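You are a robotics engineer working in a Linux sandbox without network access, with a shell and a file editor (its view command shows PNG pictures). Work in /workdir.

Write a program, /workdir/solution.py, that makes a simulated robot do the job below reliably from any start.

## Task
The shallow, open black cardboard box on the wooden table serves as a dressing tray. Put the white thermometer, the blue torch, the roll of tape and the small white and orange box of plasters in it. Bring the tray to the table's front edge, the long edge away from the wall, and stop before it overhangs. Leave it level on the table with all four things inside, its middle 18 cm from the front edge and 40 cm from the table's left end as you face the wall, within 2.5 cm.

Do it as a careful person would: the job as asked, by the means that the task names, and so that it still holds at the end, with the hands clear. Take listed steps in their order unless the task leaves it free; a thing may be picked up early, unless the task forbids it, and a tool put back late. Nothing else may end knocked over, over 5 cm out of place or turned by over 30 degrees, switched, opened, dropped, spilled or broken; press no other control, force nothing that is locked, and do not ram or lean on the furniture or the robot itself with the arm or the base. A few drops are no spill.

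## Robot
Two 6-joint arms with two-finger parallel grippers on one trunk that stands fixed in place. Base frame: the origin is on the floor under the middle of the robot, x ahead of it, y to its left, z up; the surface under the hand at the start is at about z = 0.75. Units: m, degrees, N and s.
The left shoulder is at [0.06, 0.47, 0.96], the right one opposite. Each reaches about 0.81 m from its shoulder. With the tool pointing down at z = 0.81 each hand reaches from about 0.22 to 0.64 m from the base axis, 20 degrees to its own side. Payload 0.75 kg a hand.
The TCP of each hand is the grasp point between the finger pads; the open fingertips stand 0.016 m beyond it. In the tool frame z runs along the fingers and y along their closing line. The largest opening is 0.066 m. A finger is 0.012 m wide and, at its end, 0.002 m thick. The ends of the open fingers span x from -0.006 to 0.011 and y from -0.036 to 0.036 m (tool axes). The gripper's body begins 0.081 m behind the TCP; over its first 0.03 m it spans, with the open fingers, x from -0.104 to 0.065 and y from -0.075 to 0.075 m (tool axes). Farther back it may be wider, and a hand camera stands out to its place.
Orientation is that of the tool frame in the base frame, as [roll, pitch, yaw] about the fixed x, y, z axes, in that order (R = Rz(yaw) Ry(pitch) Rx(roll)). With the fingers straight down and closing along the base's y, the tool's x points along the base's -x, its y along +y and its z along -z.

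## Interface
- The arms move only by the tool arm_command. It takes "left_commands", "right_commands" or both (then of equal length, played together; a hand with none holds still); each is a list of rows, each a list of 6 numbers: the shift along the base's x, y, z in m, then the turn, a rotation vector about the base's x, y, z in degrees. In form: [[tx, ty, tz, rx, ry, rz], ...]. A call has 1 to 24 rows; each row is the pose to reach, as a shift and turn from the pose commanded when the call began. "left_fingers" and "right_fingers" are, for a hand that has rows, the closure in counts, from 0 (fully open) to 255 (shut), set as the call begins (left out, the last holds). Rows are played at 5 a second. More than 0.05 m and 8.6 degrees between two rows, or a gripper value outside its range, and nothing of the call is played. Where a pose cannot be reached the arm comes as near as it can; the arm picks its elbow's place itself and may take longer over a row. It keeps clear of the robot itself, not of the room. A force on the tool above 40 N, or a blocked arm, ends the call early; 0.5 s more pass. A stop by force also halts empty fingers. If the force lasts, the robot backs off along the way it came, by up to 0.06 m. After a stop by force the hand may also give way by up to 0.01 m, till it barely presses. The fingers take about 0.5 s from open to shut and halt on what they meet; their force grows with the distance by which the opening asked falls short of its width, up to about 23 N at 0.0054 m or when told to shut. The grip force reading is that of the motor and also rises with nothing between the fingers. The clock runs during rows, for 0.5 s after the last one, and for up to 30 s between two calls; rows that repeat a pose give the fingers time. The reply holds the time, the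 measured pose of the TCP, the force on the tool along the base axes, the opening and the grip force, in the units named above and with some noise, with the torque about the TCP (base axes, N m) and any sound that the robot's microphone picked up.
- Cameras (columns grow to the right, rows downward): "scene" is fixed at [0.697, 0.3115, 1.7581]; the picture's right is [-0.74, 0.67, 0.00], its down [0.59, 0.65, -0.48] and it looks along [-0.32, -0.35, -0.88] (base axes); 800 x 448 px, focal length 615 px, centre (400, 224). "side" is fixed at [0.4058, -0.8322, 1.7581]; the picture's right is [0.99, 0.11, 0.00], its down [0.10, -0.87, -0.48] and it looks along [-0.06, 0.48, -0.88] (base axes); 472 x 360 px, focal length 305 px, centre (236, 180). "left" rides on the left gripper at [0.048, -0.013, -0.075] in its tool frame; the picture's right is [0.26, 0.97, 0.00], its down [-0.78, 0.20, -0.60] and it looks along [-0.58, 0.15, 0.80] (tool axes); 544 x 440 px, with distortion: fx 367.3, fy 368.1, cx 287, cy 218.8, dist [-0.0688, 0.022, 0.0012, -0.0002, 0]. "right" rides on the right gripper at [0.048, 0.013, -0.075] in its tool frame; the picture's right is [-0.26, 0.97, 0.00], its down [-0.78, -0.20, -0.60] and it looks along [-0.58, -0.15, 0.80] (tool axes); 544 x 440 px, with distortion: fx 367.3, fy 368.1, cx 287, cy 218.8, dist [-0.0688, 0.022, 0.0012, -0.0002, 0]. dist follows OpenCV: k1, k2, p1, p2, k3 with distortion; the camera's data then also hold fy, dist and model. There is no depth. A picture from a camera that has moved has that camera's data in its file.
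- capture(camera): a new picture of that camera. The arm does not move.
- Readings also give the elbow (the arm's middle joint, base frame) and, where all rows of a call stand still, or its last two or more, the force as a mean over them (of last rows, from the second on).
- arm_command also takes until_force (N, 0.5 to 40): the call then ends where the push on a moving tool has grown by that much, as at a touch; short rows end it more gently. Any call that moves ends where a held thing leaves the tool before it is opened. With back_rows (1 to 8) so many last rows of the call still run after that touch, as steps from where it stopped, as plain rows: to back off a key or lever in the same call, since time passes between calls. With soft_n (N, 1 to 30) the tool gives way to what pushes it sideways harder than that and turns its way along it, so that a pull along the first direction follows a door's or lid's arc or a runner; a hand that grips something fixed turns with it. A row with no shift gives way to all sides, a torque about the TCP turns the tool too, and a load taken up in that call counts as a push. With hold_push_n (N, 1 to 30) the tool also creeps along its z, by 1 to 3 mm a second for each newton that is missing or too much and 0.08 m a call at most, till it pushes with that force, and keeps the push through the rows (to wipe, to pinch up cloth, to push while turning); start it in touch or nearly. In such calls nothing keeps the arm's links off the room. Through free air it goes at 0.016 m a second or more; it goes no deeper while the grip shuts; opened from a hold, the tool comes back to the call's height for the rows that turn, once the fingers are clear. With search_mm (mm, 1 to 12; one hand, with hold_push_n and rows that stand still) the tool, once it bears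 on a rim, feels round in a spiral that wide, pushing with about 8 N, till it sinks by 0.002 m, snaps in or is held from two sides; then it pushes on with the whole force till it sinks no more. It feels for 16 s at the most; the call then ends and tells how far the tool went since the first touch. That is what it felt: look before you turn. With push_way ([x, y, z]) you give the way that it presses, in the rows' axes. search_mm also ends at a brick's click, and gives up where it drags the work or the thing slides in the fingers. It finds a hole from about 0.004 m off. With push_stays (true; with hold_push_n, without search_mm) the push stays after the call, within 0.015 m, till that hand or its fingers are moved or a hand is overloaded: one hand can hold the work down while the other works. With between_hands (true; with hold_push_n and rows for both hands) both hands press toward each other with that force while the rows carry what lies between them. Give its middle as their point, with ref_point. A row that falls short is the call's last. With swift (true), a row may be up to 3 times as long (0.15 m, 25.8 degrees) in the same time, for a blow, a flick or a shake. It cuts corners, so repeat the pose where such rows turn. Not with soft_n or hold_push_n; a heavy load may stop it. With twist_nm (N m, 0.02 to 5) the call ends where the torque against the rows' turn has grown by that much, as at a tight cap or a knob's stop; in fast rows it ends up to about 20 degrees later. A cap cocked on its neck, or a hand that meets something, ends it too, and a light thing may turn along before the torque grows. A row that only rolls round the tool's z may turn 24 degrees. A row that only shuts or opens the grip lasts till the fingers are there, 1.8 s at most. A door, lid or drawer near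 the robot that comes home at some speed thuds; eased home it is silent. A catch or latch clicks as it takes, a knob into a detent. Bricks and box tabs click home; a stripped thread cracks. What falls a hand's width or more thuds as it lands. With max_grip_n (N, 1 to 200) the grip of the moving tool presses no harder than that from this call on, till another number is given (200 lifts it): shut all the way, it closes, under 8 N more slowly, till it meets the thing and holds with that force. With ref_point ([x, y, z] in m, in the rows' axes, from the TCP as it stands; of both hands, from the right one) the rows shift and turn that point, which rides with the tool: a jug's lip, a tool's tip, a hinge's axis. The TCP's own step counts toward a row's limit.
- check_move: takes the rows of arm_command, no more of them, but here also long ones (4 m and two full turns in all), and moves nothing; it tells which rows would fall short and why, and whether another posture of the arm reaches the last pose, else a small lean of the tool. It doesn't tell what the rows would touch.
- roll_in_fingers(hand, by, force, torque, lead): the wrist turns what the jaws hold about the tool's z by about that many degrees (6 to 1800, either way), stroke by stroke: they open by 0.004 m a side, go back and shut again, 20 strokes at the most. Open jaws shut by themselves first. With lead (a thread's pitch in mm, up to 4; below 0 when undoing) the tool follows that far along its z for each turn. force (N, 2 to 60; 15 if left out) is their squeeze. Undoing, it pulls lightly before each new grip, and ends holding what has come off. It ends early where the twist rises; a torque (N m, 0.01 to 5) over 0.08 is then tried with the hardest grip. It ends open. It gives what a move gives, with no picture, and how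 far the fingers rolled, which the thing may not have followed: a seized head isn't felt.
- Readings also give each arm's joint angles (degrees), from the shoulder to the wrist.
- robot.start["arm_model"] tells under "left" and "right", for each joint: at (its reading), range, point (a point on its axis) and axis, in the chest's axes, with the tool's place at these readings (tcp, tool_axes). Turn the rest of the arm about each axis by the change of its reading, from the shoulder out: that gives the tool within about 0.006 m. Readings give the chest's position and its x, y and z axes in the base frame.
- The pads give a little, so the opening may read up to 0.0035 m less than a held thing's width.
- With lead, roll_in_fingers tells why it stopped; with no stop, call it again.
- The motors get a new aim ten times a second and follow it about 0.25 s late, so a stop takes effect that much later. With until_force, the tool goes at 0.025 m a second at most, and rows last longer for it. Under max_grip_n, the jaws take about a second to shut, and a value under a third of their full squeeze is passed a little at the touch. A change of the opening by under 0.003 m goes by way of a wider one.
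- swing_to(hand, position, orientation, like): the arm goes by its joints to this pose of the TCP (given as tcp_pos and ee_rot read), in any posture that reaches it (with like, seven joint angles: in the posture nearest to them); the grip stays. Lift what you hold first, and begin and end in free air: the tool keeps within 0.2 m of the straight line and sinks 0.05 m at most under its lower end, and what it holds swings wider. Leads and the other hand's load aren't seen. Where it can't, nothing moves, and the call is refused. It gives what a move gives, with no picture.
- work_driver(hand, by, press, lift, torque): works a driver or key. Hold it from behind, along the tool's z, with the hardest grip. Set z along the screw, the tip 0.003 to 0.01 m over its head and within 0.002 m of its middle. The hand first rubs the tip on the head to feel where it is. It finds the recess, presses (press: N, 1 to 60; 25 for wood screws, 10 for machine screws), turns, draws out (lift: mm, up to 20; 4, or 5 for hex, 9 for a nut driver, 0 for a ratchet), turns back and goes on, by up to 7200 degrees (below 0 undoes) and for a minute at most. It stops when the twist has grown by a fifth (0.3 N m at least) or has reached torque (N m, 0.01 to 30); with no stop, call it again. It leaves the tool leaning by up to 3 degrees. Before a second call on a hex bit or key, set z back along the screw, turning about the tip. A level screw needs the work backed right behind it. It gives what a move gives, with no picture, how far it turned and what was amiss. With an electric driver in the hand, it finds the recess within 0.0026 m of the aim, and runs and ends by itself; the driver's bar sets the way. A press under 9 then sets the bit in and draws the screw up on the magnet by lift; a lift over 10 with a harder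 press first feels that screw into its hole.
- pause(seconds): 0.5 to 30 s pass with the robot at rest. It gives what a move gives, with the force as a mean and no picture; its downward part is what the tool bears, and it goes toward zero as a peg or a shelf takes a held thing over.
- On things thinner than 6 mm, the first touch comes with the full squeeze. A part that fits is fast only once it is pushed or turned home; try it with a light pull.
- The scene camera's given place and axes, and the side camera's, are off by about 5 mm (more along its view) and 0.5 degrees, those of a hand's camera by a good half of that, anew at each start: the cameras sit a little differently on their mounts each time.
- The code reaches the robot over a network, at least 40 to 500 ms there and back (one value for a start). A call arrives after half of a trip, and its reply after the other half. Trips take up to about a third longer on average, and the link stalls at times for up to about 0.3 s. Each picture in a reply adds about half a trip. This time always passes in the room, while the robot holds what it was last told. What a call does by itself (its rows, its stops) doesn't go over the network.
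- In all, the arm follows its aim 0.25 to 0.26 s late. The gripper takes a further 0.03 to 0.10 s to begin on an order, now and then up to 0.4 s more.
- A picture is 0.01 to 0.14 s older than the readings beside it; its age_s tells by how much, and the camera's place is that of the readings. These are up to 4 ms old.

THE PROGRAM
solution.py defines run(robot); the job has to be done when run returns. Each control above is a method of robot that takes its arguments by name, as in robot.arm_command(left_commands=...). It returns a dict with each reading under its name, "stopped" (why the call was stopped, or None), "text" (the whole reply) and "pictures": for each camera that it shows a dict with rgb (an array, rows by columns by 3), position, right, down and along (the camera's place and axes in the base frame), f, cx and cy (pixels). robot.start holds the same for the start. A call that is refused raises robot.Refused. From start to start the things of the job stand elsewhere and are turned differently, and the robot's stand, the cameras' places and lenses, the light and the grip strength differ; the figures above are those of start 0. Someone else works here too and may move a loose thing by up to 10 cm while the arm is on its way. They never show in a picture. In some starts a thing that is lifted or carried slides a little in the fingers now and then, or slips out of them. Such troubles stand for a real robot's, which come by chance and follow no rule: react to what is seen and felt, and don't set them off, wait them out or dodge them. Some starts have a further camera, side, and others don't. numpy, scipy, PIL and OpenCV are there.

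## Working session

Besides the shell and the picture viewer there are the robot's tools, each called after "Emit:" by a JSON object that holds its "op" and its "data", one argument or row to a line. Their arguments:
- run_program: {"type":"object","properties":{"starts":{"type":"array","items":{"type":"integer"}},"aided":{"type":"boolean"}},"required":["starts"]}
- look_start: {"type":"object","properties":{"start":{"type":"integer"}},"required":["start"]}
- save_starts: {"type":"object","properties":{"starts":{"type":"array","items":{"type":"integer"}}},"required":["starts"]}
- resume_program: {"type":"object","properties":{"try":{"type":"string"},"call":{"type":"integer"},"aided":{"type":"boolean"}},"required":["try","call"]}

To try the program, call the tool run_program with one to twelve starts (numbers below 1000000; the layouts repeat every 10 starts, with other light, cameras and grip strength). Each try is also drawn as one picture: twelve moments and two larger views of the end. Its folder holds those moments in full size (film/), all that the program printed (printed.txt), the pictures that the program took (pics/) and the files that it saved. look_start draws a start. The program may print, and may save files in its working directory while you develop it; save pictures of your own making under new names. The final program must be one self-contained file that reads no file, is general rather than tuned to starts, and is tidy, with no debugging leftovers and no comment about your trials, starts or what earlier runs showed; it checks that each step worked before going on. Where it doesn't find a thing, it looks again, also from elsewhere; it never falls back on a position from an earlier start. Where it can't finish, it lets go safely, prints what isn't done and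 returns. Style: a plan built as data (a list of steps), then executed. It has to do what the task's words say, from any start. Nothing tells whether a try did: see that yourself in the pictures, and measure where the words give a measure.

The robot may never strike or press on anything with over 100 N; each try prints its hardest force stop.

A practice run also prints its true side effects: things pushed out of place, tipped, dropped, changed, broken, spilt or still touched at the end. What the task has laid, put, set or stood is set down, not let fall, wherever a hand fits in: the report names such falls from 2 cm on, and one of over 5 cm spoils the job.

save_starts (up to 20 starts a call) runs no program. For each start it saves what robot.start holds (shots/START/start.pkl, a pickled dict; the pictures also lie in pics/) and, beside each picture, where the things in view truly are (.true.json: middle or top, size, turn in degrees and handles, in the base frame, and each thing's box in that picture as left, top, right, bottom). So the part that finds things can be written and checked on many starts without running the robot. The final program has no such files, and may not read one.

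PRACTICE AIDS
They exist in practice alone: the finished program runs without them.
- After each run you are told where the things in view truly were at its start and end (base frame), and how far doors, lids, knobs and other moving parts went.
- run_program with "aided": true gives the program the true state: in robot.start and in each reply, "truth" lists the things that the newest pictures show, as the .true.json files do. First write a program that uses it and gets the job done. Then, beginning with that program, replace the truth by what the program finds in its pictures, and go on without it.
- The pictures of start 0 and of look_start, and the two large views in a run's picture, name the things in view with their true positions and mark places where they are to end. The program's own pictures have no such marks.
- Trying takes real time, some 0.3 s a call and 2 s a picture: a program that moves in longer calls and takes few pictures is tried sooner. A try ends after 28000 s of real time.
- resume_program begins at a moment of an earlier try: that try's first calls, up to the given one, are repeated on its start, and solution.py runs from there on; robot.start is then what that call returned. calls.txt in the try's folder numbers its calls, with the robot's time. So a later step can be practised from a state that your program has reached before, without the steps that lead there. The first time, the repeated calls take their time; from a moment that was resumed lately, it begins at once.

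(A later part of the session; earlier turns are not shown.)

Emit:
{"op": "run_program", "data": {
  "starts": [27,28,23],
  "aided": true
}}

```text
start 27: the program ran to its end; ended at 630 s after 348 calls; force stops 0; side effects: torch was dropped, not set down; pocket torch was let fall 11 cm into its place; picture: runs/021_start27/film.png
truly, at the start (base frame, m): digital thermometer middle [0.344, -0.143, 0.755], turned 177.0 degrees; shoe box top [0.516, 0.09, 0.754], turned -90.0 degrees; pocket torch middle [0.296, 0.142, 0.767], turned -17.0 degrees; plaster tape roll middle [0.442, -0.259, 0.762], turned 144.0 degrees; box of fabric plasters middle [0.313, 0.026, 0.802], turned 34.0 degrees; black shoe box middle [0.516, 0.09, 0.792], turned -90.0 degrees; table front strip top [0.322, -0.25, 0.75], turned -90.0 degrees; thermometer button middle [0.398, -0.146, 0.762], slid to -0.0 (shut 0.0, open 0.001); torch switch middle [0.299, 0.141, 0.784], slid to 0.0 (shut 0.0, open 0.008); long wrapped bandage middle [0.516, -0.266, 0.762]; red latch middle [0.71, -0.113, 0.848], turned to 0.0 degrees (shut 0.0, open 70.0); torn foil wrapper middle [0.612, -0.319, 0.753]; torn paper sleeve middle [0.641, -0.286, 0.754]; paper scrap middle [0.578, -0.383, 0.754]; long gauze roll middle [0.668, 0.09, 0.763]
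truly, at the end (base frame, m): digital thermometer middle [0.344, -0.143, 0.755], turned 177.0 degrees; shoe box top [0.516, 0.09, 0.754], turned -90.0 degrees; pocket torch middle [0.359, 0.136, 0.767], turned -9.0 degrees; plaster tape roll middle [0.442, -0.259, 0.762], turned 144.0 degrees; box of fabric plasters middle [0.313, 0.026, 0.802], turned 34.0 degrees; black shoe box middle [0.516, 0.09, 0.792], turned -90.0 degrees; table front strip top [0.322, -0.25, 0.75], turned -90.0 degrees; torch switch middle [0.362, 0.135, 0.784], slid to 0.0008 (shut 0.0, open 0.008); long wrapped bandage middle [0.516, -0.266, 0.762]
truly, parts that move: thermometer button slides from 0 (shut) to 1 (open) mm: -0 at the start, -0 to -0 on the way, -0 at the end; torch switch slides from 0 (shut) to 8 (open) mm: 0 at the start, 0 to 0.8 on the way, 0.8 at the end; red latch turns from 0 (shut) to 70 (open) degrees: 0 at the start, 0 to 0 on the way, 0 at the end; clear case lid turns from 0 (shut) to 95 (open) degrees: -0 at the start, -0 to -0 on the way, -0 at the end
put the torch in the tray: the fingers have missed the torch
put the torch in the tray: a move was stopped (stopped in row 9 (left hand): the held thing left the tool; the commanded pose is now the measured one)
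put the torch in the tray: the fingers have missed the torch
put the torch in the tray: the fingers have missed the torch
put the torch in the tray: the fingers have missed the torch
put the torch in the tray: the fingers have missed the torch
put the torch in the tray: the fingers have missed the torch
put the torch in the tray: the fingers have missed the torch
put the torch in the tray: a move was stopped (stopped in row 4 (left hand): the held thing left the tool; the commanded pose is now the measured one)
Not done: put the torch in the tray

start 28: the program ran to its end; ended at 174 s after 114 calls; force stops 0; side effects: none; picture: runs/021_start28/film.png
truly, at the start (base frame, m): digital thermometer middle [0.287, -0.335, 0.755], turned 85.0 degrees; shoe box top [0.485, 0.09, 0.754], turned -90.0 degrees; pocket torch middle [0.273, 0.341, 0.767], turned 128.0 degrees; plaster tape roll middle [0.375, -0.293, 0.762], turned -126.0 degrees; box of fabric plasters middle [0.35, -0.124, 0.802], turned 87.0 degrees; black shoe box middle [0.485, 0.09, 0.792], turned -90.0 degrees; table front strip top [0.272, -0.2, 0.75], turned -90.0 degrees; long wrapped bandage middle [0.466, -0.216, 0.762]; torch switch middle [0.271, 0.343, 0.784], slid to 0.0 (shut 0.0, open 0.008); thermometer button middle [0.283, -0.388, 0.762], slid to -0.0 (shut 0.0, open 0.001); torn foil wrapper middle [0.562, -0.269, 0.753]; paper scrap middle [0.528, -0.333, 0.754]; red latch middle [0.66, -0.063, 0.848], turned to 0.0 degrees (shut 0.0, open 70.0); torn paper sleeve middle [0.591, -0.236, 0.754]; long gauze roll middle [0.619, 0.14, 0.763]
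truly, at the end (base frame, m): digital thermometer middle [0.287, -0.335, 0.755], turned 85.0 degrees; shoe box top [0.477, 0.091, 0.754], turned -90.0 degrees; pocket torch middle [0.48, 0.14, 0.771], turned -89.0 degrees; plaster tape roll middle [0.375, -0.293, 0.762], turned -126.0 degrees; box of fabric plasters middle [0.35, -0.124, 0.802], turned 87.0 degrees; black shoe box middle [0.477, 0.091, 0.792], turned -90.0 degrees; table front strip top [0.272, -0.2, 0.75], turned -90.0 degrees; torch switch middle [0.48, 0.138, 0.788], slid to -0.0 (shut 0.0, open 0.008); long gauze roll middle [0.618, 0.14, 0.763]; short gauze roll middle [0.652, 0.092, 0.764]; red latch middle [0.66, -0.063, 0.848], turned to 0.0 degrees (shut 0.0, open 70.0); long wrapped bandage middle [0.466, -0.216, 0.762]; paper scrap middle [0.528, -0.333, 0.754]; clear case lid middle [0.509, -0.448, 0.778], turned to -0.0 degrees (shut 0.0, open 95.0); lift-out tray middle [0.754, -0.006, 0.831], turned -89.0 degrees; first-aid box lid middle [0.754, -0.061, 0.88], turned to -0.0 degrees (shut 0.0, open 90.0)
truly, parts that move: torch switch slides from 0 (shut) to 8 (open) mm: 0 at the start, 0 to 0 on the way, -0 at the end; thermometer button slides from 0 (shut) to 1 (open) mm: -0 at the start, -0 to -0 on the way, -0 at the end; red latch turns from 0 (shut) to 70 (open) degrees: 0 at the start, 0 to 0 on the way, 0 at the end; clear case lid turns from 0 (shut) to 95 (open) degrees: -0 at the start, -0 to -0 on the way, -0 at the end; first-aid box lid turns from 0 (shut) to 90 (open) degrees: -0 at the start, -0 to -0 on the way, -0 at the end; red carry handle turns from 0 (shut) to 90 (open) degrees: -0 at the start, -0 to -0 on the way, -0 at the end
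put the torch in the tray: the torch slipped out
Done: all four things are in the tray, and the tray is at its place.

start 23: the program ran to its end; ended at 233 s after 133 calls; force stops 0; side effects: none; picture: runs/021_start23/film.png
truly, at the start (base frame, m): digital thermometer middle [0.363, -0.321, 0.755], turned 71.0 degrees; shoe box top [0.518, -0.009, 0.754], turned -90.0 degrees; pocket torch middle [0.365, 0.244, 0.767], turned -86.0 degrees; plaster tape roll middle [0.399, -0.089, 0.762], turned 48.0 degrees; box of fabric plasters middle [0.268, 0.045, 0.802], turned -29.0 degrees; black shoe box middle [0.518, -0.009, 0.792], turned -90.0 degrees; table front strip top [0.322, -0.25, 0.75], turned -90.0 degrees; torch switch middle [0.365, 0.241, 0.784], slid to 0.0 (shut 0.0, open 0.008); long wrapped bandage middle [0.516, -0.266, 0.762]; thermometer button middle [0.345, -0.371, 0.762], slid to -0.0 (shut 0.0, open 0.001); torn foil wrapper middle [0.612, -0.319, 0.753]; paper scrap middle [0.578, -0.383, 0.754]; torn paper sleeve middle [0.641, -0.286, 0.754]; red latch middle [0.71, -0.113, 0.848], turned to 0.0 degrees (shut 0.0, open 70.0); clear case lid middle [0.56, -0.498, 0.778], turned to -0.0 degrees (shut 0.0, open 95.0); iodine swab sachet middle [0.57, -0.481, 0.758]
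truly, at the end (base frame, m): digital thermometer middle [0.363, -0.321, 0.755], turned 71.0 degrees; shoe box top [0.518, -0.009, 0.754], turned -90.0 degrees; pocket torch middle [0.527, 0.033, 0.771], turned -55.0 degrees; plaster tape roll middle [0.399, -0.089, 0.762], turned 48.0 degrees; box of fabric plasters middle [0.268, 0.045, 0.802], turned -29.0 degrees; black shoe box middle [0.518, -0.009, 0.792], turned -90.0 degrees; table front strip top [0.322, -0.25, 0.75], turned -90.0 degrees; torch switch middle [0.528, 0.031, 0.788], slid to 0.0 (shut 0.0, open 0.008); long gauze roll middle [0.668, 0.09, 0.763]; short gauze roll middle [0.702, 0.043, 0.764]; long wrapped bandage middle [0.516, -0.266, 0.762]; red latch middle [0.71, -0.113, 0.848], turned to 0.0 degrees (shut 0.0, open 70.0); paper scrap middle [0.578, -0.383, 0.754]; torn foil wrapper middle [0.612, -0.319, 0.753]; clear case lid middle [0.56, -0.498, 0.778], turned to -0.0 degrees (shut 0.0, open 95.0); lift-out tray middle [0.804, -0.056, 0.831], turned -89.0 degrees
truly, parts that move: torch switch slides from 0 (shut) to 8 (open) mm: 0 at the start, 0 to 0 on the way, 0 at the end; thermometer button slides from 0 (shut) to 1 (open) mm: -0 at the start, -0 to -0 on the way, -0 at the end; red latch turns from 0 (shut) to 70 (open) degrees: 0 at the start, 0 to 0 on the way, 0 at the end; clear case lid turns from 0 (shut) to 95 (open) degrees: -0 at the start, -0 to -0 on the way, -0 at the end; first-aid box lid turns from 0 (shut) to 90 (open) degrees: -0 at the start, -0 to -0 on the way, -0 at the end; red carry handle turns from 0 (shut) to 90 (open) degrees: -0 at the start, -0 to -0 on the way, -0 at the end
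put the torch in the tray: the torch slid in the fingers
Done: all four things are in the tray, and the tray is at its place.
```

```bash
cd /workdir; grep -A75 'same' runs/021_start23/log.txt | head -48 | cut -c1-150; echo; grep -v ' mv ' runs/021_start28/log.txt | tail -32 | cut -c1-150;  grep -A24 '> set_down' runs/021_start28/log.txt | cut -c1-130
```

```text
  94.5 #51    same 0.13 torch 13 14
  94.5 #51    held expected [364.2 235.7 907.7] -86 true(369,236,881,-86,t40)
  94.5 #51 TROUBLE put the torch in the tray the torch slid in the fingers
  94.5 #51 > let_go
            mv l [360. 277. 895.] err [ 1.5 -1.7  8.4] 1.3 F [ 6. -5.  4.] w28.1 [ 26.   4.   0. 116.  17.  54. 113.]
            mv l [360. 277. 885.] err [0.8 0.3 3.7] 0.6 F [ 4. -2.  5.] w28.1 [ 26.   6.   0. 117.  17.  52. 112.]
            mv l [360. 277. 875.] err [ 0.8  0.8 -0.2] 0.3 F [4. 0. 5.] w28.1 [ 26.   8.   0. 118.  17.  50. 112.]
            mv l [360. 277. 865.] err [-0.3 -0.4  0.5] 0.2 F [ 5. -1.  5.] w28.1 [ 26.   9.   0. 118.  18.  48. 111.]
            mv l [360. 277. 855.] err [-0.2 -1.1 -0.8] 0.2 F [ 3. -2.  5.] w28.1 [ 26.  10.   0. 119.  19.  46. 111.]
            mv l [360. 277. 845.] err [-0.4 -0.5  0.6] 0.2 F [ 4. -3.  5.] w28.1 [ 26.  11.   0. 120.  19.  45. 110.]
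            mv l [360. 277. 835.] err [-0.3  0.1 -0.1] 0.3 F [ 2. -2.  6.] w28.1 [ 26.  13.   0. 120.  20.  43. 109.]
            mv l [360. 277. 825.] err [1.8 0.4 2.1] 0.4 F [ 5. -2.  9.] w28.1 [ 26.  14.   0. 121.  20.  41. 108.]
            mv l [360. 277. 815.] err [ 0.1  0.7 -0.7] 0.2 F [ 5. -1.  7.] w28.1 [ 26.  16.   0. 121.  21.  39. 107.]
            mv l [360. 277. 805.] err [ 0.1 -0.1 -0.3] 0.2 F [ 5. -0.  7.] w28.1 [ 26.  17.   0. 122.  22.  37. 106.]
            mv l [360. 277. 796.] err [-0.3  1.  -1.1] 0.5 F [1. 2. 7.] w28.1 [ 26.  19.   0. 122.  22.  36. 106.]
            mv l [360. 277. 789.] err [ 0.3 -0.6  1.1] 0.3 F [ 5. -1.  7.] w28.1 [ 26.  19.   0. 122.  23.  35. 105.]
            mv l [360. 277. 783.] err [-1.2 -0.5 -1.6] 0.4 F [-4.  1.  3.] w28.1 [ 26.  21.   0. 122.  23.  34. 104.]
            mv l [360. 277. 778.] err [-0.5 -0.3  0.9] 0.3 F [1. 0. 6.] w28.1 [ 26.  21.   0. 122.  24.  34. 104.]
            mv l [360. 277. 774.] err [-0.2 -0.4 -0.1] 0.2 F [ 1. -0.  7.] w28.1 [ 26.  22.   0. 122.  24.  33. 104.]
            mv l [360. 277. 772.] err [ 1.4 -1.   0.4] 0.6 F [ 4. -0.  7.] w28.1 [ 26.  22.   0. 122.  25.  32. 103.]
            mv l [360. 277. 770.] err [0.8 0.2 0.7] 0.6 F [-0. -1.  5.] w28.1 [ 26.  22.   0. 122.  24.  32. 104.]
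 121.8 #69    lower left 0.7 err [0.8 0.2 0.7] 0.6 F [-0. -1.  5.]
 123.6 #70    fingers l 52 -> 52.3 N 0.1
            mv l [360. 278. 905.] err [ -6.3   3.5 -14.5] 2.4 F [ -3.  -0. -10.] w52.3 [ 26.   6.   0. 116.  17.  56. 113.]
            mv l [360. 278. 905.] err [0.8 0.3 0.2] 0.2 F [-3.  1. -9.] w52.3 [ 26.   5.   0. 115.  16.  56. 114.]
 128.8 #72 > find torch
 130.4 #73    fingers l 66 -> 65.9 N 0.1
            mv l [ 274.  289. 1008.] err [ 4.2 -1.5  2.6] 3.8 F [  0.   2. -10.] w65.9 [ 37. -10.   0. 109.   6.  85.   7.]
            mv l [ 377.  300. 1080.] err [-2.6 -0.1  3.7] 1.1 F [-14.   6. -11.] w65.9 [ 24.  -2.   0.  88.  10.  90. -41.]
            mv r [285.  68. 950.] err [-0.3 -3.3 -2. ] 1.4 F [ -4. -15.  -1.] w65.9 [68. 32.  0. 68. -1. 56.  6.]
 146.8 #82    rec3 [15, 16, 17, 18] tray/leve(517,-2,91) -> tray/leve(518,-2,91) 0.92 true(518,-9,792,-90,t0)
 146.8 #82      search 4 torch/lyin(363,238,-85) 0.82
 146.8 #82      search 4 torch/lyin*(504,-90,-172) 0.00
 146.8 #82    plan left tray_zone c1.6 al8 h3 pit24/0 gap14/8 torch/lyin*(527,43,-54) tilt0 lift8
 146.8 #82 > aim torch
            mv r [ 377. -300. 1080.] err [ 0.2  5.8 -7.5] 2.0 F [-0.  0. -8.] w65.9 [ 27.  -3.   0.  93.   4.  85. -40.]
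            mv l [363. 295. 907.] err [ 0.6 -0.8  4.9] 0.9 F [ 3. -2.  6.] w65.9 [ 28.   6.   0. 111.   5.  64. -61.]
 158.1 #87    rec4 [19, 20] tray/leve(517,-2,91) -> tray/leve(519,-1,90) 0.90 true(518,-9,792,-90,t0)
 158.1 #87    rec5 [19] torch/lyin(363,238,-85) -> torch/lyin(364,238,-85) 0.70 true(366,232,767,-86,t3)
 161.5 #88    fingers l 57 -> 57.2 N 0.0
            mv l [364. 234. 900.] err [-0.3 -0.8  1.3] 0.9 F [ 3. -2.  6.] w57.2 [ 26.   7.   0. 116.  32.  49. -76.]
            mv l [364. 234. 821.] err [ 0.9 -0.6 -0.1] 0.4 F [ 4. -4.  6.] w57.2 [ 26.  17.   0. 121.  42.  36. -89.]
 167.5 #92    rec6 [21] torch/lyin(364,238,-85) -> torch/lyin(364,235,-85) 0.78 true(366,232,767,-86,t3)
 167.5 #92 > take torch
            mv l [364. 233. 817.] err [0.5 1.2 0.9] 0.5 F [ 4. -0.  6.] w57.2 [ 26.  17.   0. 121.  42.  36. -89.]
            mv l [364. 233. 807.] err [ 0.4 -0.5 -0.1] 0.3 F [ 5. -1.  6.] w57.2 [ 26.  19.   0. 121.  44.  34. -92.]
            mv l [364. 233. 798.] err [-1.6  0.1 -0.7] 0.4 F [ 2. -1.  5.] w57.2 [ 26.  21.   0. 121.  45.  33. -93.]
            mv l [364. 233. 791.] err [-0.3 -0.6 -0.1] 0.3 F [ 1. -1.  5.] w57.2 [ 26.  22.   0. 121.  47.  32. -95.]

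  57.2 #40    lower left 0.5 err [0.4 1.  0.5] 0.4 F [-0.  1.  6.]
  64.4 #41    fingers l 0 -> 38.5 N 2.0
  72.8 #46    fingers l 0 -> 0.0 N 25.3
  78.0 #48    fingers l 0 -> 0.0 N 25.0
  78.0 #48 TROUBLE put the torch in the tray the torch slipped out
  78.0 #48 > let_go
  81.9 #50    fingers l 60 -> 59.6 N 0.0
  81.9 #50 > find torch
  83.3 #51    fingers l 66 -> 65.4 N 0.0
  95.1 #60    rec3 [14, 15, 16, 17] tray/leve(483,97,90) -> tray/leve(482,96,90) 0.93 true(485,90,792,-90,t0)
  95.1 #60      search 4 torch/lyin(265,346,124) 0.64
  95.1 #60      search 4 torch/lyin*(449,108,60) 0.00
  95.1 #60    plan left tray_zone c0.2 al4 h2 pit-5/0 gap15/9 torch/lyin*(483,144,-89) tilt1 lift0
  95.1 #60 > aim torch
 105.3 #65    rec4 [18, 19] tray/leve(483,97,90) -> tray/leve(482,94,90) 0.94 true(485,90,792,-90,t0)
 105.3 #65    rec5 [18] torch/lyin(265,346,124) -> torch/lyin(264,344,125) 0.89 true(271,339,767,125,t3)
 107.7 #66    fingers l 59 -> 59.7 N 0.0
 113.4 #71    rec6 [20] torch/lyin(264,344,125) -> torch/lyin(266,344,124) 0.84 true(271,339,767,125,t3)
 113.4 #71 > take torch
 123.6 #80    lower left 0.1 err [-0.5  0.8  0.1] 0.3 F [-5.  2.  8.]
 127.2 #81    fingers l 0 -> 26.8 N 19.2
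 134.5 #87    same 0.93 torch 21 22
 134.5 #87    held expected [269.3 287.7 905.8] 125 true(276,282,904,124,t2)
 134.5 #87 > set_down torch
 144.0 #91    rec7 [23] tray/leve(483,97,90) -> tray/leve(483,97,90) 0.87 true(485,90,792,-90,t0)
 144.0 #91    held expected [483.9 143.4 904.6] -89 true(487,137,902,-89,t1)
 160.8 #106    lower left 0.8 err [-0.5  0.1  0.8] 0.1 F [-4.  3.  6.]
 162.4 #107    fingers l 49 -> 48.7 N 0.1
 167.4 #109 > check_landing torch left
 169.0 #110    fingers l 66 -> 65.8 N 0.0
 172.8 #114      search 2 torch/lyin*(479,148,-88) 0.49
 172.8 #114    rec8 [24, 25] torch/lyin*(483,144,-89) -> torch/lyin*(480,148,-88) 0.53 true(480,140,771,-89,t3)
 134.5 #87 > set_down torch
            mv l [483. 144. 905.] err [ 0.4 -0.6 -1.7] 0.9 F [-22.  14.  -4.] w26.8 [ 35.  39.   0.  61.   8.  78. 125.]
 144.0 #91    rec7 [23] tray/leve(483,97,90) -> tray/leve(483,97,90) 0.87 true(485,90,792,-90,t0)
 144.0 #91    held expected [483.9 143.4 904.6] -89 true(487,137,902,-89,t1)
            mv l [483. 144. 867.] err [ 1.3 -0.8  5.4] 0.3 F [ 4. -2.  6.] w26.8 [ 34.  41.   0.  64.   9.  73. 124.]
            mv l [483. 144. 867.] err [ 0.3  0.1 -0.1] 0.2 F [ 4. -4.  7.] w26.8 [ 34.  41.   0.  65.   9.  72. 124.]
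            mv l [483. 144. 857.] err [0.5 0.4 0.8] 0.2 F [ 4. -4.  4.] w26.8 [ 34.  41.   0.  66.   9.  70. 124.]
            mv l [483. 144. 847.] err [-0.3  0.7 -2. ] 0.1 F [ 2. -1.  6.] w26.8 [ 34.  42.   0.  67.   9.  69. 124.]
            mv l [483. 144. 837.] err [ 0.  -0.1  1. ] 0.2 F [ 5. -3.  6.] w26.8 [ 34.  43.   0.  67.  10.  68. 124.]
            mv l [483. 144. 827.] err [ 0.4 -0.2  0.3] 0.1 F [ 3. -3.  6.] w26.8 [ 34.  44.   0.  68.  10.  67. 124.]
            mv l [483. 144. 817.] err [-0.3  0.6 -0. ] 0.1 F [ 3. -2.  6.] w26.8 [ 34.  44.   0.  68.  10.  65. 124.]
            mv l [483. 144. 807.] err [-0.2  0.2 -1.3] 0.3 F [2. 1. 5.] w26.8 [ 34.  46.   0.  68.  10.  64. 124.]
            mv l [483. 144. 798.] err [0.1 0.1 1.4] 0.0 F [ 4. -2.  4.] w26.8 [ 34.  46.   0.  69.  10.  63. 124.]
            mv l [483. 144. 791.] err [-0.2 -0.3 -0.3] 0.2 F [ 5. -3.  5.] w26.8 [ 34.  47.   0.  69.  10.  62. 123.]
            mv l [483. 144. 785.] err [-0.  -0.2 -0.1] 0.0 F [ 4. -3.  5.] w26.8 [ 34.  48.   0.  69.  10.  61. 123.]
            mv l [483. 144. 780.] err [-0.2 -0.3  0.5] 0.1 F [ 5. -3.  5.] w26.8 [ 34.  48.   0.  69.  10.  61. 123.]
            mv l [483. 144. 776.] err [ 0.1 -0.1 -0.3] 0.2 F [ 3. -2.  5.] w26.8 [ 34.  48.   0.  69.  10.  60. 123.]
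            mv l [483. 144. 774.] err [ 0.  -0.2 -0.5] 0.1 F [ 4. -3.  6.] w26.8 [ 34.  49.   0.  69.  10.  60. 123.]
            mv l [483. 144. 772.] err [-0.5  0.1  0.8] 0.1 F [-4.  3.  6.] w26.8 [ 34.  49.   0.  69.  10.  60. 123.]
 160.8 #106    lower left 0.8 err [-0.5  0.1  0.8] 0.1 F [-4.  3.  6.]
 162.4 #107    fingers l 49 -> 48.7 N 0.1
            mv l [484. 144. 905.] err [ -4.3   2.5 -27.9] 3.0 F [-1.  1. -9.] w48.9 [ 34.  42.   0.  62.   9.  78. 124.]
            mv l [484. 144. 905.] err [ 0.8 -0.7 -1.4] 0.3 F [ 1. -1. -9.] w48.9 [ 34.  39.   0.  61.   9.  78. 124.]
 167.4 #109 > check_landing torch left
 169.0 #110    fingers l 66 -> 65.8 N 0.0
```

```bash
cd /workdir && cat mk.sh && wc -l src/*.py && ls
```

```text
#!/bin/bash
# usage: mk.sh [extra dev file]
cd /workdir; cat src/p*.py $@ > solution.py; python3 -m py_compile solution.py && wc -l solution.py
  219 src/p1_geometry.py
  167 src/p2_shapes.py
  326 src/p3_vision.py
  115 src/p4_arms.py
  206 src/p5_planner.py
  415 src/p6_job.py
   50 src/p7_plan.py
 1498 total
__pycache__
camerr.py
col.py
dev
m0.png
m1.png
mk.sh
mont.py
pics
runs
shots
solution.py
src
src_v1
src_v2
src_v3
start0
tr.py
z.py
```

```bash
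cd /workdir && cat src/p6_job.py
```

```text
# ---------------------------------------------------------------- the job

THINGS = ("thermometer", "torch", "tape", "plasters")
SURVEY = ((0.34, 0.18, 1.06, 75, 0), (0.27, 0.19, 1.10, 0, -15), (0.27, 0.27, 1.06, -35, 5),
          (0.33, 0.38, 1.06, -90, -5), (0.44, 0.27, 1.03, -135, -10))
SURE, LIKELY, FAINT = 0.6, 0.4, 0.25
GOOD_PLAN, SAFE_PLAN = 2.5, 12.0
EMPTY_GRIP, GRIP_TOLERANCE = 0.0012, 0.0115
SLID, MOST_REGRIPS = 0.35, 2


def other(hand):
    return HANDS[1 - HANDS.index(hand)]


def area_round(point, reach):
    middle = np.clip(point[:2], *np.transpose(WORK_AREA))
    return [(max(value - reach, low), min(value + reach, high)) for value, (low, high) in zip(middle, WORK_AREA)]


def apart(one, another):
    """The farthest that any part of a thing lies from its place in another finding of it."""
    if one.rest != another.rest:
        return np.inf
    swing = abs(wrap(one.place[2] - another.place[2], one.shape.period)) * one.shape.high[0]
    return np.linalg.norm(one.place[:2] - another.place[:2]) + swing


class Job:
    """What is known of the table, and the acts that the plan is made of."""

    def __init__(self, robot):
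        self.arms = Arms(robot)
        self.rng = np.random.default_rng(1)
        self.table = self.tray = self.held = None
        self.items = {}
        self.lost = set(THINGS)
        self.regrips = dict.fromkeys(THINGS, 0)
        self.snags = []
        self.sweep_turns = itertools.cycle((0, 15, -15))
        self.tray_miss = np.inf
        self.finished = False

    # -------- what is known

    @property
    def goal(self):
        return self.table.pose.to_outer(vector(GOAL_FROM_FRONT - TABLE_SIZE[0] / 2, TABLE_SIZE[1] / 2 - GOAL_FROM_LEFT, 0))[0]

    def is_found(self, name):
        return name not in self.lost

    def is_loaded(self, name):
        return self.is_found(name) and self.items[name].in_tray

    def note(self, item):
        self.items[item.name] = item
        self.lost.discard(item.name)

    def landed(self, item, pose):
        """The thing as it would rest if it were let go in this pose."""
        inside = self.tray.overhang(pose.p[None])[0] < 0
        return replace(item, place=np.r_[pose.p[:2], np.arctan2(pose.axes[1, 0], pose.axes[0, 0])],
                       floor=TRAY_FLOOR_Z if inside else TABLE_Z)

    def table_solids(self, but=None):
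        things = [solid_of(item) for item in self.items.values() if item.name != but]
        return [solid_of(self.tray), STAND_SOLID, *things]

    def tray_solids(self, but=None):
        things = [item for item in self.items.values() if item.name != but and (item.in_tray or item.shape.high[2] > 0.06)]
        return [tray_walls(self.tray), *(solid_of(item, 0.009) for item in things)]

    def solids_round(self, item):
        if item is self.tray:
            return [solid_of(thing) for thing in self.items.values()] + [STAND_SOLID]
        return self.tray_solids(item.name) if item.in_tray else self.table_solids(item.name)

    def holder_of(self, item):
        return self.tray if item.in_tray else None

    def tray_zone(self, name, hand):
        """Each hand fills its own end of the tray first, and keeps off spots where something has been in the way."""
        def preference(points):
            local = self.tray.pose.to_inner(points)
            snagged = sum(3 * ramp(np.linalg.norm((local - snag)[:, :2], axis=1), 0.06, 0) for snag in self.snags)
            return snagged - 4 * SIDE[hand] * (points[:, 1] - self.tray.place[1]) + 0.3

        return Zone(self.tray.pose.shifted((TRAY_FLOOR_Z - TABLE_Z) * UP), (0.11, 0.055), self.tray_solids(name), preference)

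    def relay_zone(self, name, hand):
        """The part of the table before the tray, where the other hand can take a thing over."""
        taker = self.arms.models[other(hand)]
        front = max(self.table.place[0] - TABLE_SIZE[0] / 2, STAND[0][1]) + 0.07

        def preference(points):
            return np.maximum(np.linalg.norm((points - taker.shoulder)[:, :2], axis=1) - 0.52, 0) / 0.02

        solids = [replace(solid, margin=0.03) for solid in self.table_solids(name)]
        return Zone(Pose(vector(front + 0.07, 0, TABLE_Z), np.eye(3)), (0.07, 0.2), solids, preference)

    def move_tray_to(self, tray):
        """Takes note of a new place of the tray; what lies in it goes along."""
        change = wrap(tray.place[2] - self.tray.place[2], np.pi)
        tray.place[2] = self.tray.place[2] + change
        for item in self.items.values():
            if item.in_tray:
                item.place = np.r_[(tray.pose @ self.tray.pose.inverse() @ item.pose).p[:2], item.place[2] + change]
        self.tray = tray

    # -------- looking

    def search(self, name, views, area, inside=False):
        return search(views, name, area, self.table, self.tray, inside)

    def sweep(self):
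        """Pictures of the whole table from both hands, turned a little differently each time."""
        views, extra = [], next(self.sweep_turns)
        for x, y, z, heading, tilt in SURVEY:
            headings = {hand: SIDE[hand] * np.radians(heading + extra) for hand in HANDS}
            self.arms.move({hand: tool_pose([x, SIDE[hand] * y - 0.02, z], angle, np.radians(tilt) * toward(angle))
                            for hand, angle in headings.items()})
            views += [self.arms.view(hand) for hand in HANDS]
        return views

    def survey(self):
        """Finds the table, the tray and the things, and the errors of the arms' readings."""
        views = self.sweep()
        self.table, self.tray = find_table_and_tray(views, self.rng)
        matches = [self.search(name, views, WORK_AREA) for name in THINGS]
        calibrate(views, [self.table, self.tray, *(item for item, merit in matches if merit > SURE)], (5, 3, 3))
        self.items = {item.name: item for item, merit in matches if merit > FAINT}
        self.lost = {item.name for item, merit in matches if merit < SURE}

    def stand_by(self, hand):
        """Takes a hand out of the other's way, to where its camera watches the tray."""
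        x, y, _ = self.tray.place
        p = vector(np.clip(x - 0.14, 0.26, 0.4), SIDE[hand] * max(SIDE[hand] * y + 0.27, 0.3), 1.08)
        heading = np.arctan2(y - p[1], x - p[0])
        pose = tool_pose(p, heading, 0.12 * toward(heading))
        if self.arms.miss(hand, pose) > 0.025:
            self.arms.rise(hand)
            self.arms.move({hand: pose})

    def look_at(self, item, hand, distance, heading=None):
        """A view of a thing from one hand, and one of the tray from the other."""
        self.stand_by(other(hand))
        self.arms.rise(hand)
        if self.arms.opening(hand) < WIDEST - 0.004:
            self.arms.set_fingers(hand, WIDEST)
        self.arms.move({hand: plan_look(self.arms.models[hand], item, self.solids_round(item), distance, heading)[1]})
        return [self.arms.view(hand), self.arms.view(other(hand))]

    def look_from_both_sides(self, item):
        hands = sorted(HANDS, key=lambda hand: -SIDE[hand] * item.place[1])
        return [view for hand in hands for view in self.look_at(item, hand, 0.26)]

    def recognise(self, item, views, reach):
        """The thing as the views show it, at its known place or else within reach of it, and its likeness."""
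        found = fit(item, views, self.holder_of(item))
        merit = likeness(found, views, self.table, self.holder_of(item))
        if merit < SURE and reach:
            rival, rival_merit = self.search(item.name, views, area_round(item.place, reach), item.in_tray)
            if rival_merit > merit + 0.2:
                found, merit = rival, rival_merit
        found.place[2] = item.place[2] + wrap(found.place[2] - item.place[2], found.shape.period)
        return found, merit

    def check_tray(self, views):
        """Notes it if the tray has been moved, and tells whether it has."""
        found, merit = self.recognise(self.tray, views, 0.14)
        moved = merit > LIKELY and apart(found, self.tray) > 0.008
        if moved:
            self.move_tray_to(found)
        return moved

    def review(self, name, views):
        """Notes where the views show a thing that has been set down, and tells whether they do show it."""
        known = self.items[name]
        found, merit = self.recognise(known, views, 0.15)
        if merit < (FAINT if apart(found, known) < 0.02 else LIKELY):
            found, merit = self.search(name, views, area_round(known.place, 0.25))
            if merit < SURE:
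                return False
        self.note(found)
        return True

    def find(self, name):
        """Looks for a thing from more and more places: round where it was last, in the tray, and all over the table."""
        last = self.items.get(name, self.tray)
        views = []
        for target, area, enough in ((last, area_round(last.place, 0.22), SURE), (self.tray, WORK_AREA, SURE),
                                     (None, WORK_AREA, LIKELY)):
            views += self.look_from_both_sides(target) if target else self.sweep()
            self.check_tray(views)
            outside, merit = self.search(name, views, area)
            inside, inner_merit = self.search(name, views, area_round(self.tray.place, 0.13), inside=True)
            if max(merit, inner_merit) > enough:
                return self.note(outside if merit > inner_merit else inside)
        if not last.in_tray:
            if merit > FAINT:
                self.items[name] = outside
            raise Trouble(f"no picture shows the {name} clearly")
        print(f"The {name} left the hand over the tray and cannot be seen on the table, nor clearly in the tray.")
        self.note(inside if inner_merit > FAINT else last)

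    # -------- loading

    def choose_transfer(self, item):
        """The best way into the tray; failing a good one, to where the other hand has one."""
        def plan(hand, zone, item=item):
            return plan_transfer(self.arms.models[hand], item, self.table_solids(item.name), zone(item.name, hand), self.rng)

        hands = [hand for hand, model in self.arms.models.items()
                 if (item.name, item.rest) in GRIPS and np.hypot(*(item.pose.p - model.shoulder)[:2]) < 0.7]
        options = [(transfer.cost, transfer, self.tray_zone) for transfer in (plan(hand, self.tray_zone) for hand in hands)]
        if hands and min(cost for cost, _, _ in options) > GOOD_PLAN:
            for hand in hands:
                first = plan(hand, self.relay_zone)
                second = plan(other(hand), self.tray_zone, self.landed(item, first.landing))
                options.append((first.cost + second.cost + 1.5, first, self.relay_zone))
        cost, transfer, zone = min(options, key=lambda option: option[0], default=(np.inf, None, None))
        if cost > SAFE_PLAN:
            self.lost.add(item.name)
            raise Trouble(f"there is no safe way to take the {item.name} ({item.rest}) to the tray")
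        return transfer, zone

    def load(self, name):
        """Puts a thing in the tray, by way of the other hand if need be."""
        for _ in range(4):
            if not self.is_found(name) or self.is_loaded(name):
                return
            transfer, zone = self.choose_transfer(self.items[name])
            if self.aim(name, transfer):
                self.take(name, transfer)
                self.set_down(name, transfer, zone)
                self.check_landing(name, transfer.hand)

    def aim(self, name, transfer):
        """Brings the open fingers over a thing, looking twice on the way; False if it is not where it was."""
        arms, hand, known = self.arms, transfer.hand, self.items[name]
        views = self.look_at(known, hand, 0.15, heading_and_lean(known.pose @ transfer.hold)[0])
        tray_moved = self.check_tray(views)
        item, merit = self.recognise(known, views[:1], 0.14)
        if merit < LIKELY:
            self.lost.add(name)
            self.find(name)
            return False
        self.note(item)
        if tray_moved or apart(item, known) > 0.012:
            return False
        take = item.pose @ transfer.hold
        arms.set_fingers(hand, transfer.openings[0])
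        arms.move({hand: arms.models[hand].above(take, max(CLEAR_Z + 0.02, take.p[2] + 0.05))})
        arms.settle(hand, take.shifted((item.shape.high[2] + 0.034 - transfer.hold.p[2]) * UP), 0.015, 0.005)
        views = [arms.view(hand)]
        near = self.recognise(item, views, 0)[0]
        if outline_match(near, views)[0] < 0.3 or apart(near, item) > 0.012:
            arms.rise(hand)
            return False
        self.note(replace(near, place=(near.place + item.place) / 2))
        return True

    def take(self, name, transfer):
        """Grips a thing, lifts it away from the table's edge, and sees that it sits in the fingers as before."""
        arms, hand, item = self.arms, transfer.hand, self.items[name]
        grip = GRIPS[name, item.rest]
        if arms.lower(hand, item.pose @ transfer.hold) > 0.014:
            raise Trouble(f"the fingers met something on their way down to the {name}")
        self.held = item, transfer
        arms.set_fingers(hand, 0.0, grip.force)
        self.held = item, replace(transfer, hold=item.pose.inverse() @ arms.pose(hand))
        if not max(grip.width - GRIP_TOLERANCE, EMPTY_GRIP) < arms.opening(hand) < grip.width + GRIP_TOLERANCE:
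            raise Trouble(f"the fingers have missed the {name}")
        before = arms.view(hand)
        arms.rise(hand, CLEAR_Z + transfer.hold.p[2] + 0.005, aside=self.shift_held(way_inward(item, self.table)))
        self.check_hold()
        if sameness(item, before, arms.view(hand)) < SLID and self.regrips[name] < MOST_REGRIPS:
            self.regrips[name] += 1
            raise Trouble(f"the {name} slid in the fingers")

    def shift_held(self, *ways):
        """Moves the place to which the held thing would be set back along the freest way, and gives the shift."""
        item, transfer = self.held
        model, solids = self.arms.models[transfer.hand], self.table_solids(item.name)
        shift = max((plan_shift(model, item, transfer, way, self.table, solids) for way in ways), key=np.linalg.norm)
        self.held = replace(item, place=item.place + shift), transfer
        return shift

    def check_hold(self):
        item, transfer = self.held
        if self.arms.opening(transfer.hand) < EMPTY_GRIP:
            raise Trouble(f"the {item.name} slipped out")

    def set_down(self, name, transfer, zone):
        arms, hand, (item, holding) = self.arms, transfer.hand, self.held
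        for _ in range(3):
            leave = transfer.landing @ holding.hold
            hang = max(leave.p[2] - transfer.landing.to_outer(item.shape.corners)[:, 2].min(), 0.02)
            arms.move({hand: arms.models[hand].above(leave, CLEAR_Z + 0.005 + hang)}, 0.02)
            if not self.check_tray([arms.view(other(hand))]):
                break
            transfer = plan_transfer(arms.models[hand], item, [], zone(name, hand), self.rng, transfer)
            if transfer.cost > SAFE_PLAN:
                raise Trouble(f"the tray has gone out of reach of the {name}")
        arms.settle(hand, leave.shifted((RIM_Z + 0.012 + hang - leave.p[2]) * UP), 0.015, 0.004)
        if arms.lower(hand, leave) > 0.018:
            self.snags.append(self.tray.pose.to_inner(transfer.landing.p[None])[0])
            self.let_go()
            self.review_tray(self.look_from_both_sides(self.tray))
            raise Trouble(f"the {name} met something on its way down")
        self.check_hold()
        self.release(transfer.openings[1])

    def release(self, opening):
        item, transfer = self.held
        self.note(self.landed(item, self.arms.pose(transfer.hand) @ transfer.hold.inverse()))
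        self.arms.set_fingers(transfer.hand, opening)
        self.held = None
        self.arms.rise(transfer.hand, pace=0.01)

    def check_landing(self, name, hand):
        """A thing that was set on the tray's floor counts as there even if others hide it, unless it shows outside."""
        views = []
        for looker in (hand, other(hand)):
            views += self.look_at(self.items[name], looker, 0.2, heading_and_lean(self.arms.pose(looker))[0])
            if self.review(name, views):
                return
        if not self.items[name].in_tray:
            self.lost.add(name)

    def review_tray(self, views):
        self.check_tray(views)
        for name in filter(self.is_loaded, THINGS):
            self.review(name, views)

    def set_back(self):
        """Brings the held thing back down to the table; one that hangs by an end is drawn along so that it lies down."""
        arms, (item, transfer) = self.arms, self.held
        hand, back = transfer.hand, item.pose @ transfer.hold
        if np.linalg.norm((arms.pose(hand).p - back.p)[:2]) > 0.015:
            arms.rise(hand, HANGING_CLEAR_Z)
            arms.move({hand: arms.models[hand].above(back, HANGING_CLEAR_Z)}, 0.02)
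        left = arms.lower(hand, back)
        if left > 0.03 and item.shape.high[0] > item.shape.high[2]:
            along = left * item.pose.axes[:, 0]
            arms.lower(hand, back.shifted(self.shift_held(-along, along)))

    def let_go(self):
        """After a trouble: sets back what is still held, opens the fingers and lifts the hands."""
        arms = self.arms
        arms.wait(1.5)
        if self.held:
            item, transfer = self.held
            if arms.opening(transfer.hand) > EMPTY_GRIP:
                self.set_back()
            self.release(transfer.openings[0])
            self.lost.add(item.name)
        for hand in HANDS:
            if arms.squeezing[hand]:
                arms.set_fingers(hand, arms.opening(hand) + PINCH_OPENING)
            arms.rise(hand)

    # -------- bringing the tray

    def measure_tray(self):
        """Looks at the tray from both sides, and notes how far it is from its place."""
        tray, merit = self.recognise(self.tray, self.look_from_both_sides(self.tray), 0.25)
        if merit < LIKELY:
            raise Trouble("the tray does not show clearly")
        self.move_tray_to(tray)
        self.tray_miss = np.linalg.norm(self.goal - tray.pose.p)

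    def bring_tray(self):
        """Slides the tray to its place by a pinch on one wall, and measures where it got to."""
        arms = self.arms
        if np.isinf(self.tray_miss):
            self.measure_tray()
        if self.tray_miss < GOAL_TOLERANCE / 3:
            return
        self.tray_miss = np.inf
        solids = self.solids_round(self.tray)
        cost, hand, pinch, way = min((plan_pull(model, self.tray, self.goal - self.tray.pose.p, solids, self.rng)
                                      for model in arms.models.values()), key=lambda plan: plan[0])
        if cost > SAFE_PLAN:
            raise Trouble("no hand can get hold of the tray")
        self.stand_by(other(hand))
        arms.set_fingers(hand, PINCH_OPENING)
        arms.move({hand: arms.models[hand].above(pinch, pinch.p[2] + 0.09)})
        arms.settle(hand, pinch.shifted(0.042 * UP), 0.015, 0.004)
        if self.check_tray([arms.view(other(hand))]):
            raise Trouble("the tray has been moved")
        if arms.lower(hand, pinch) > 0.008:
            raise Trouble("the fingers met something on their way down to the tray's wall")
        arms.set_fingers(hand, 0.0)
        pinch, first = pinch.shifted((arms.pose(hand).p[2] - pinch.p[2]) * UP), self.tray
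        for part in [*np.linspace(0, 1, int(np.linalg.norm(way) / 0.02) + 2)[1:], 1]:
            if not EMPTY_GRIP < arms.opening(hand) < TRAY_WALL + 0.004:
                raise Trouble("the tray's wall is not between the fingers")
            arms.move({hand: pinch.shifted(part * way)}, 0.005)
            self.move_tray_to(replace(first, place=first.place + part * way))
        arms.set_fingers(hand, PINCH_OPENING)
        arms.rise(hand, pace=0.01)
        self.measure_tray()

    def withdraw(self):
        """Takes the hands away, and sees from there that all has stayed as it should."""
        for hand in HANDS:
            self.stand_by(hand)
        self.review_tray([self.arms.view(hand) for hand in HANDS])
        if np.linalg.norm(self.goal - self.tray.pose.p) > 0.8 * GOAL_TOLERANCE:
            self.tray_miss = np.inf
        self.finished = np.isfinite(self.tray_miss) and all(map(self.is_loaded, THINGS))
```

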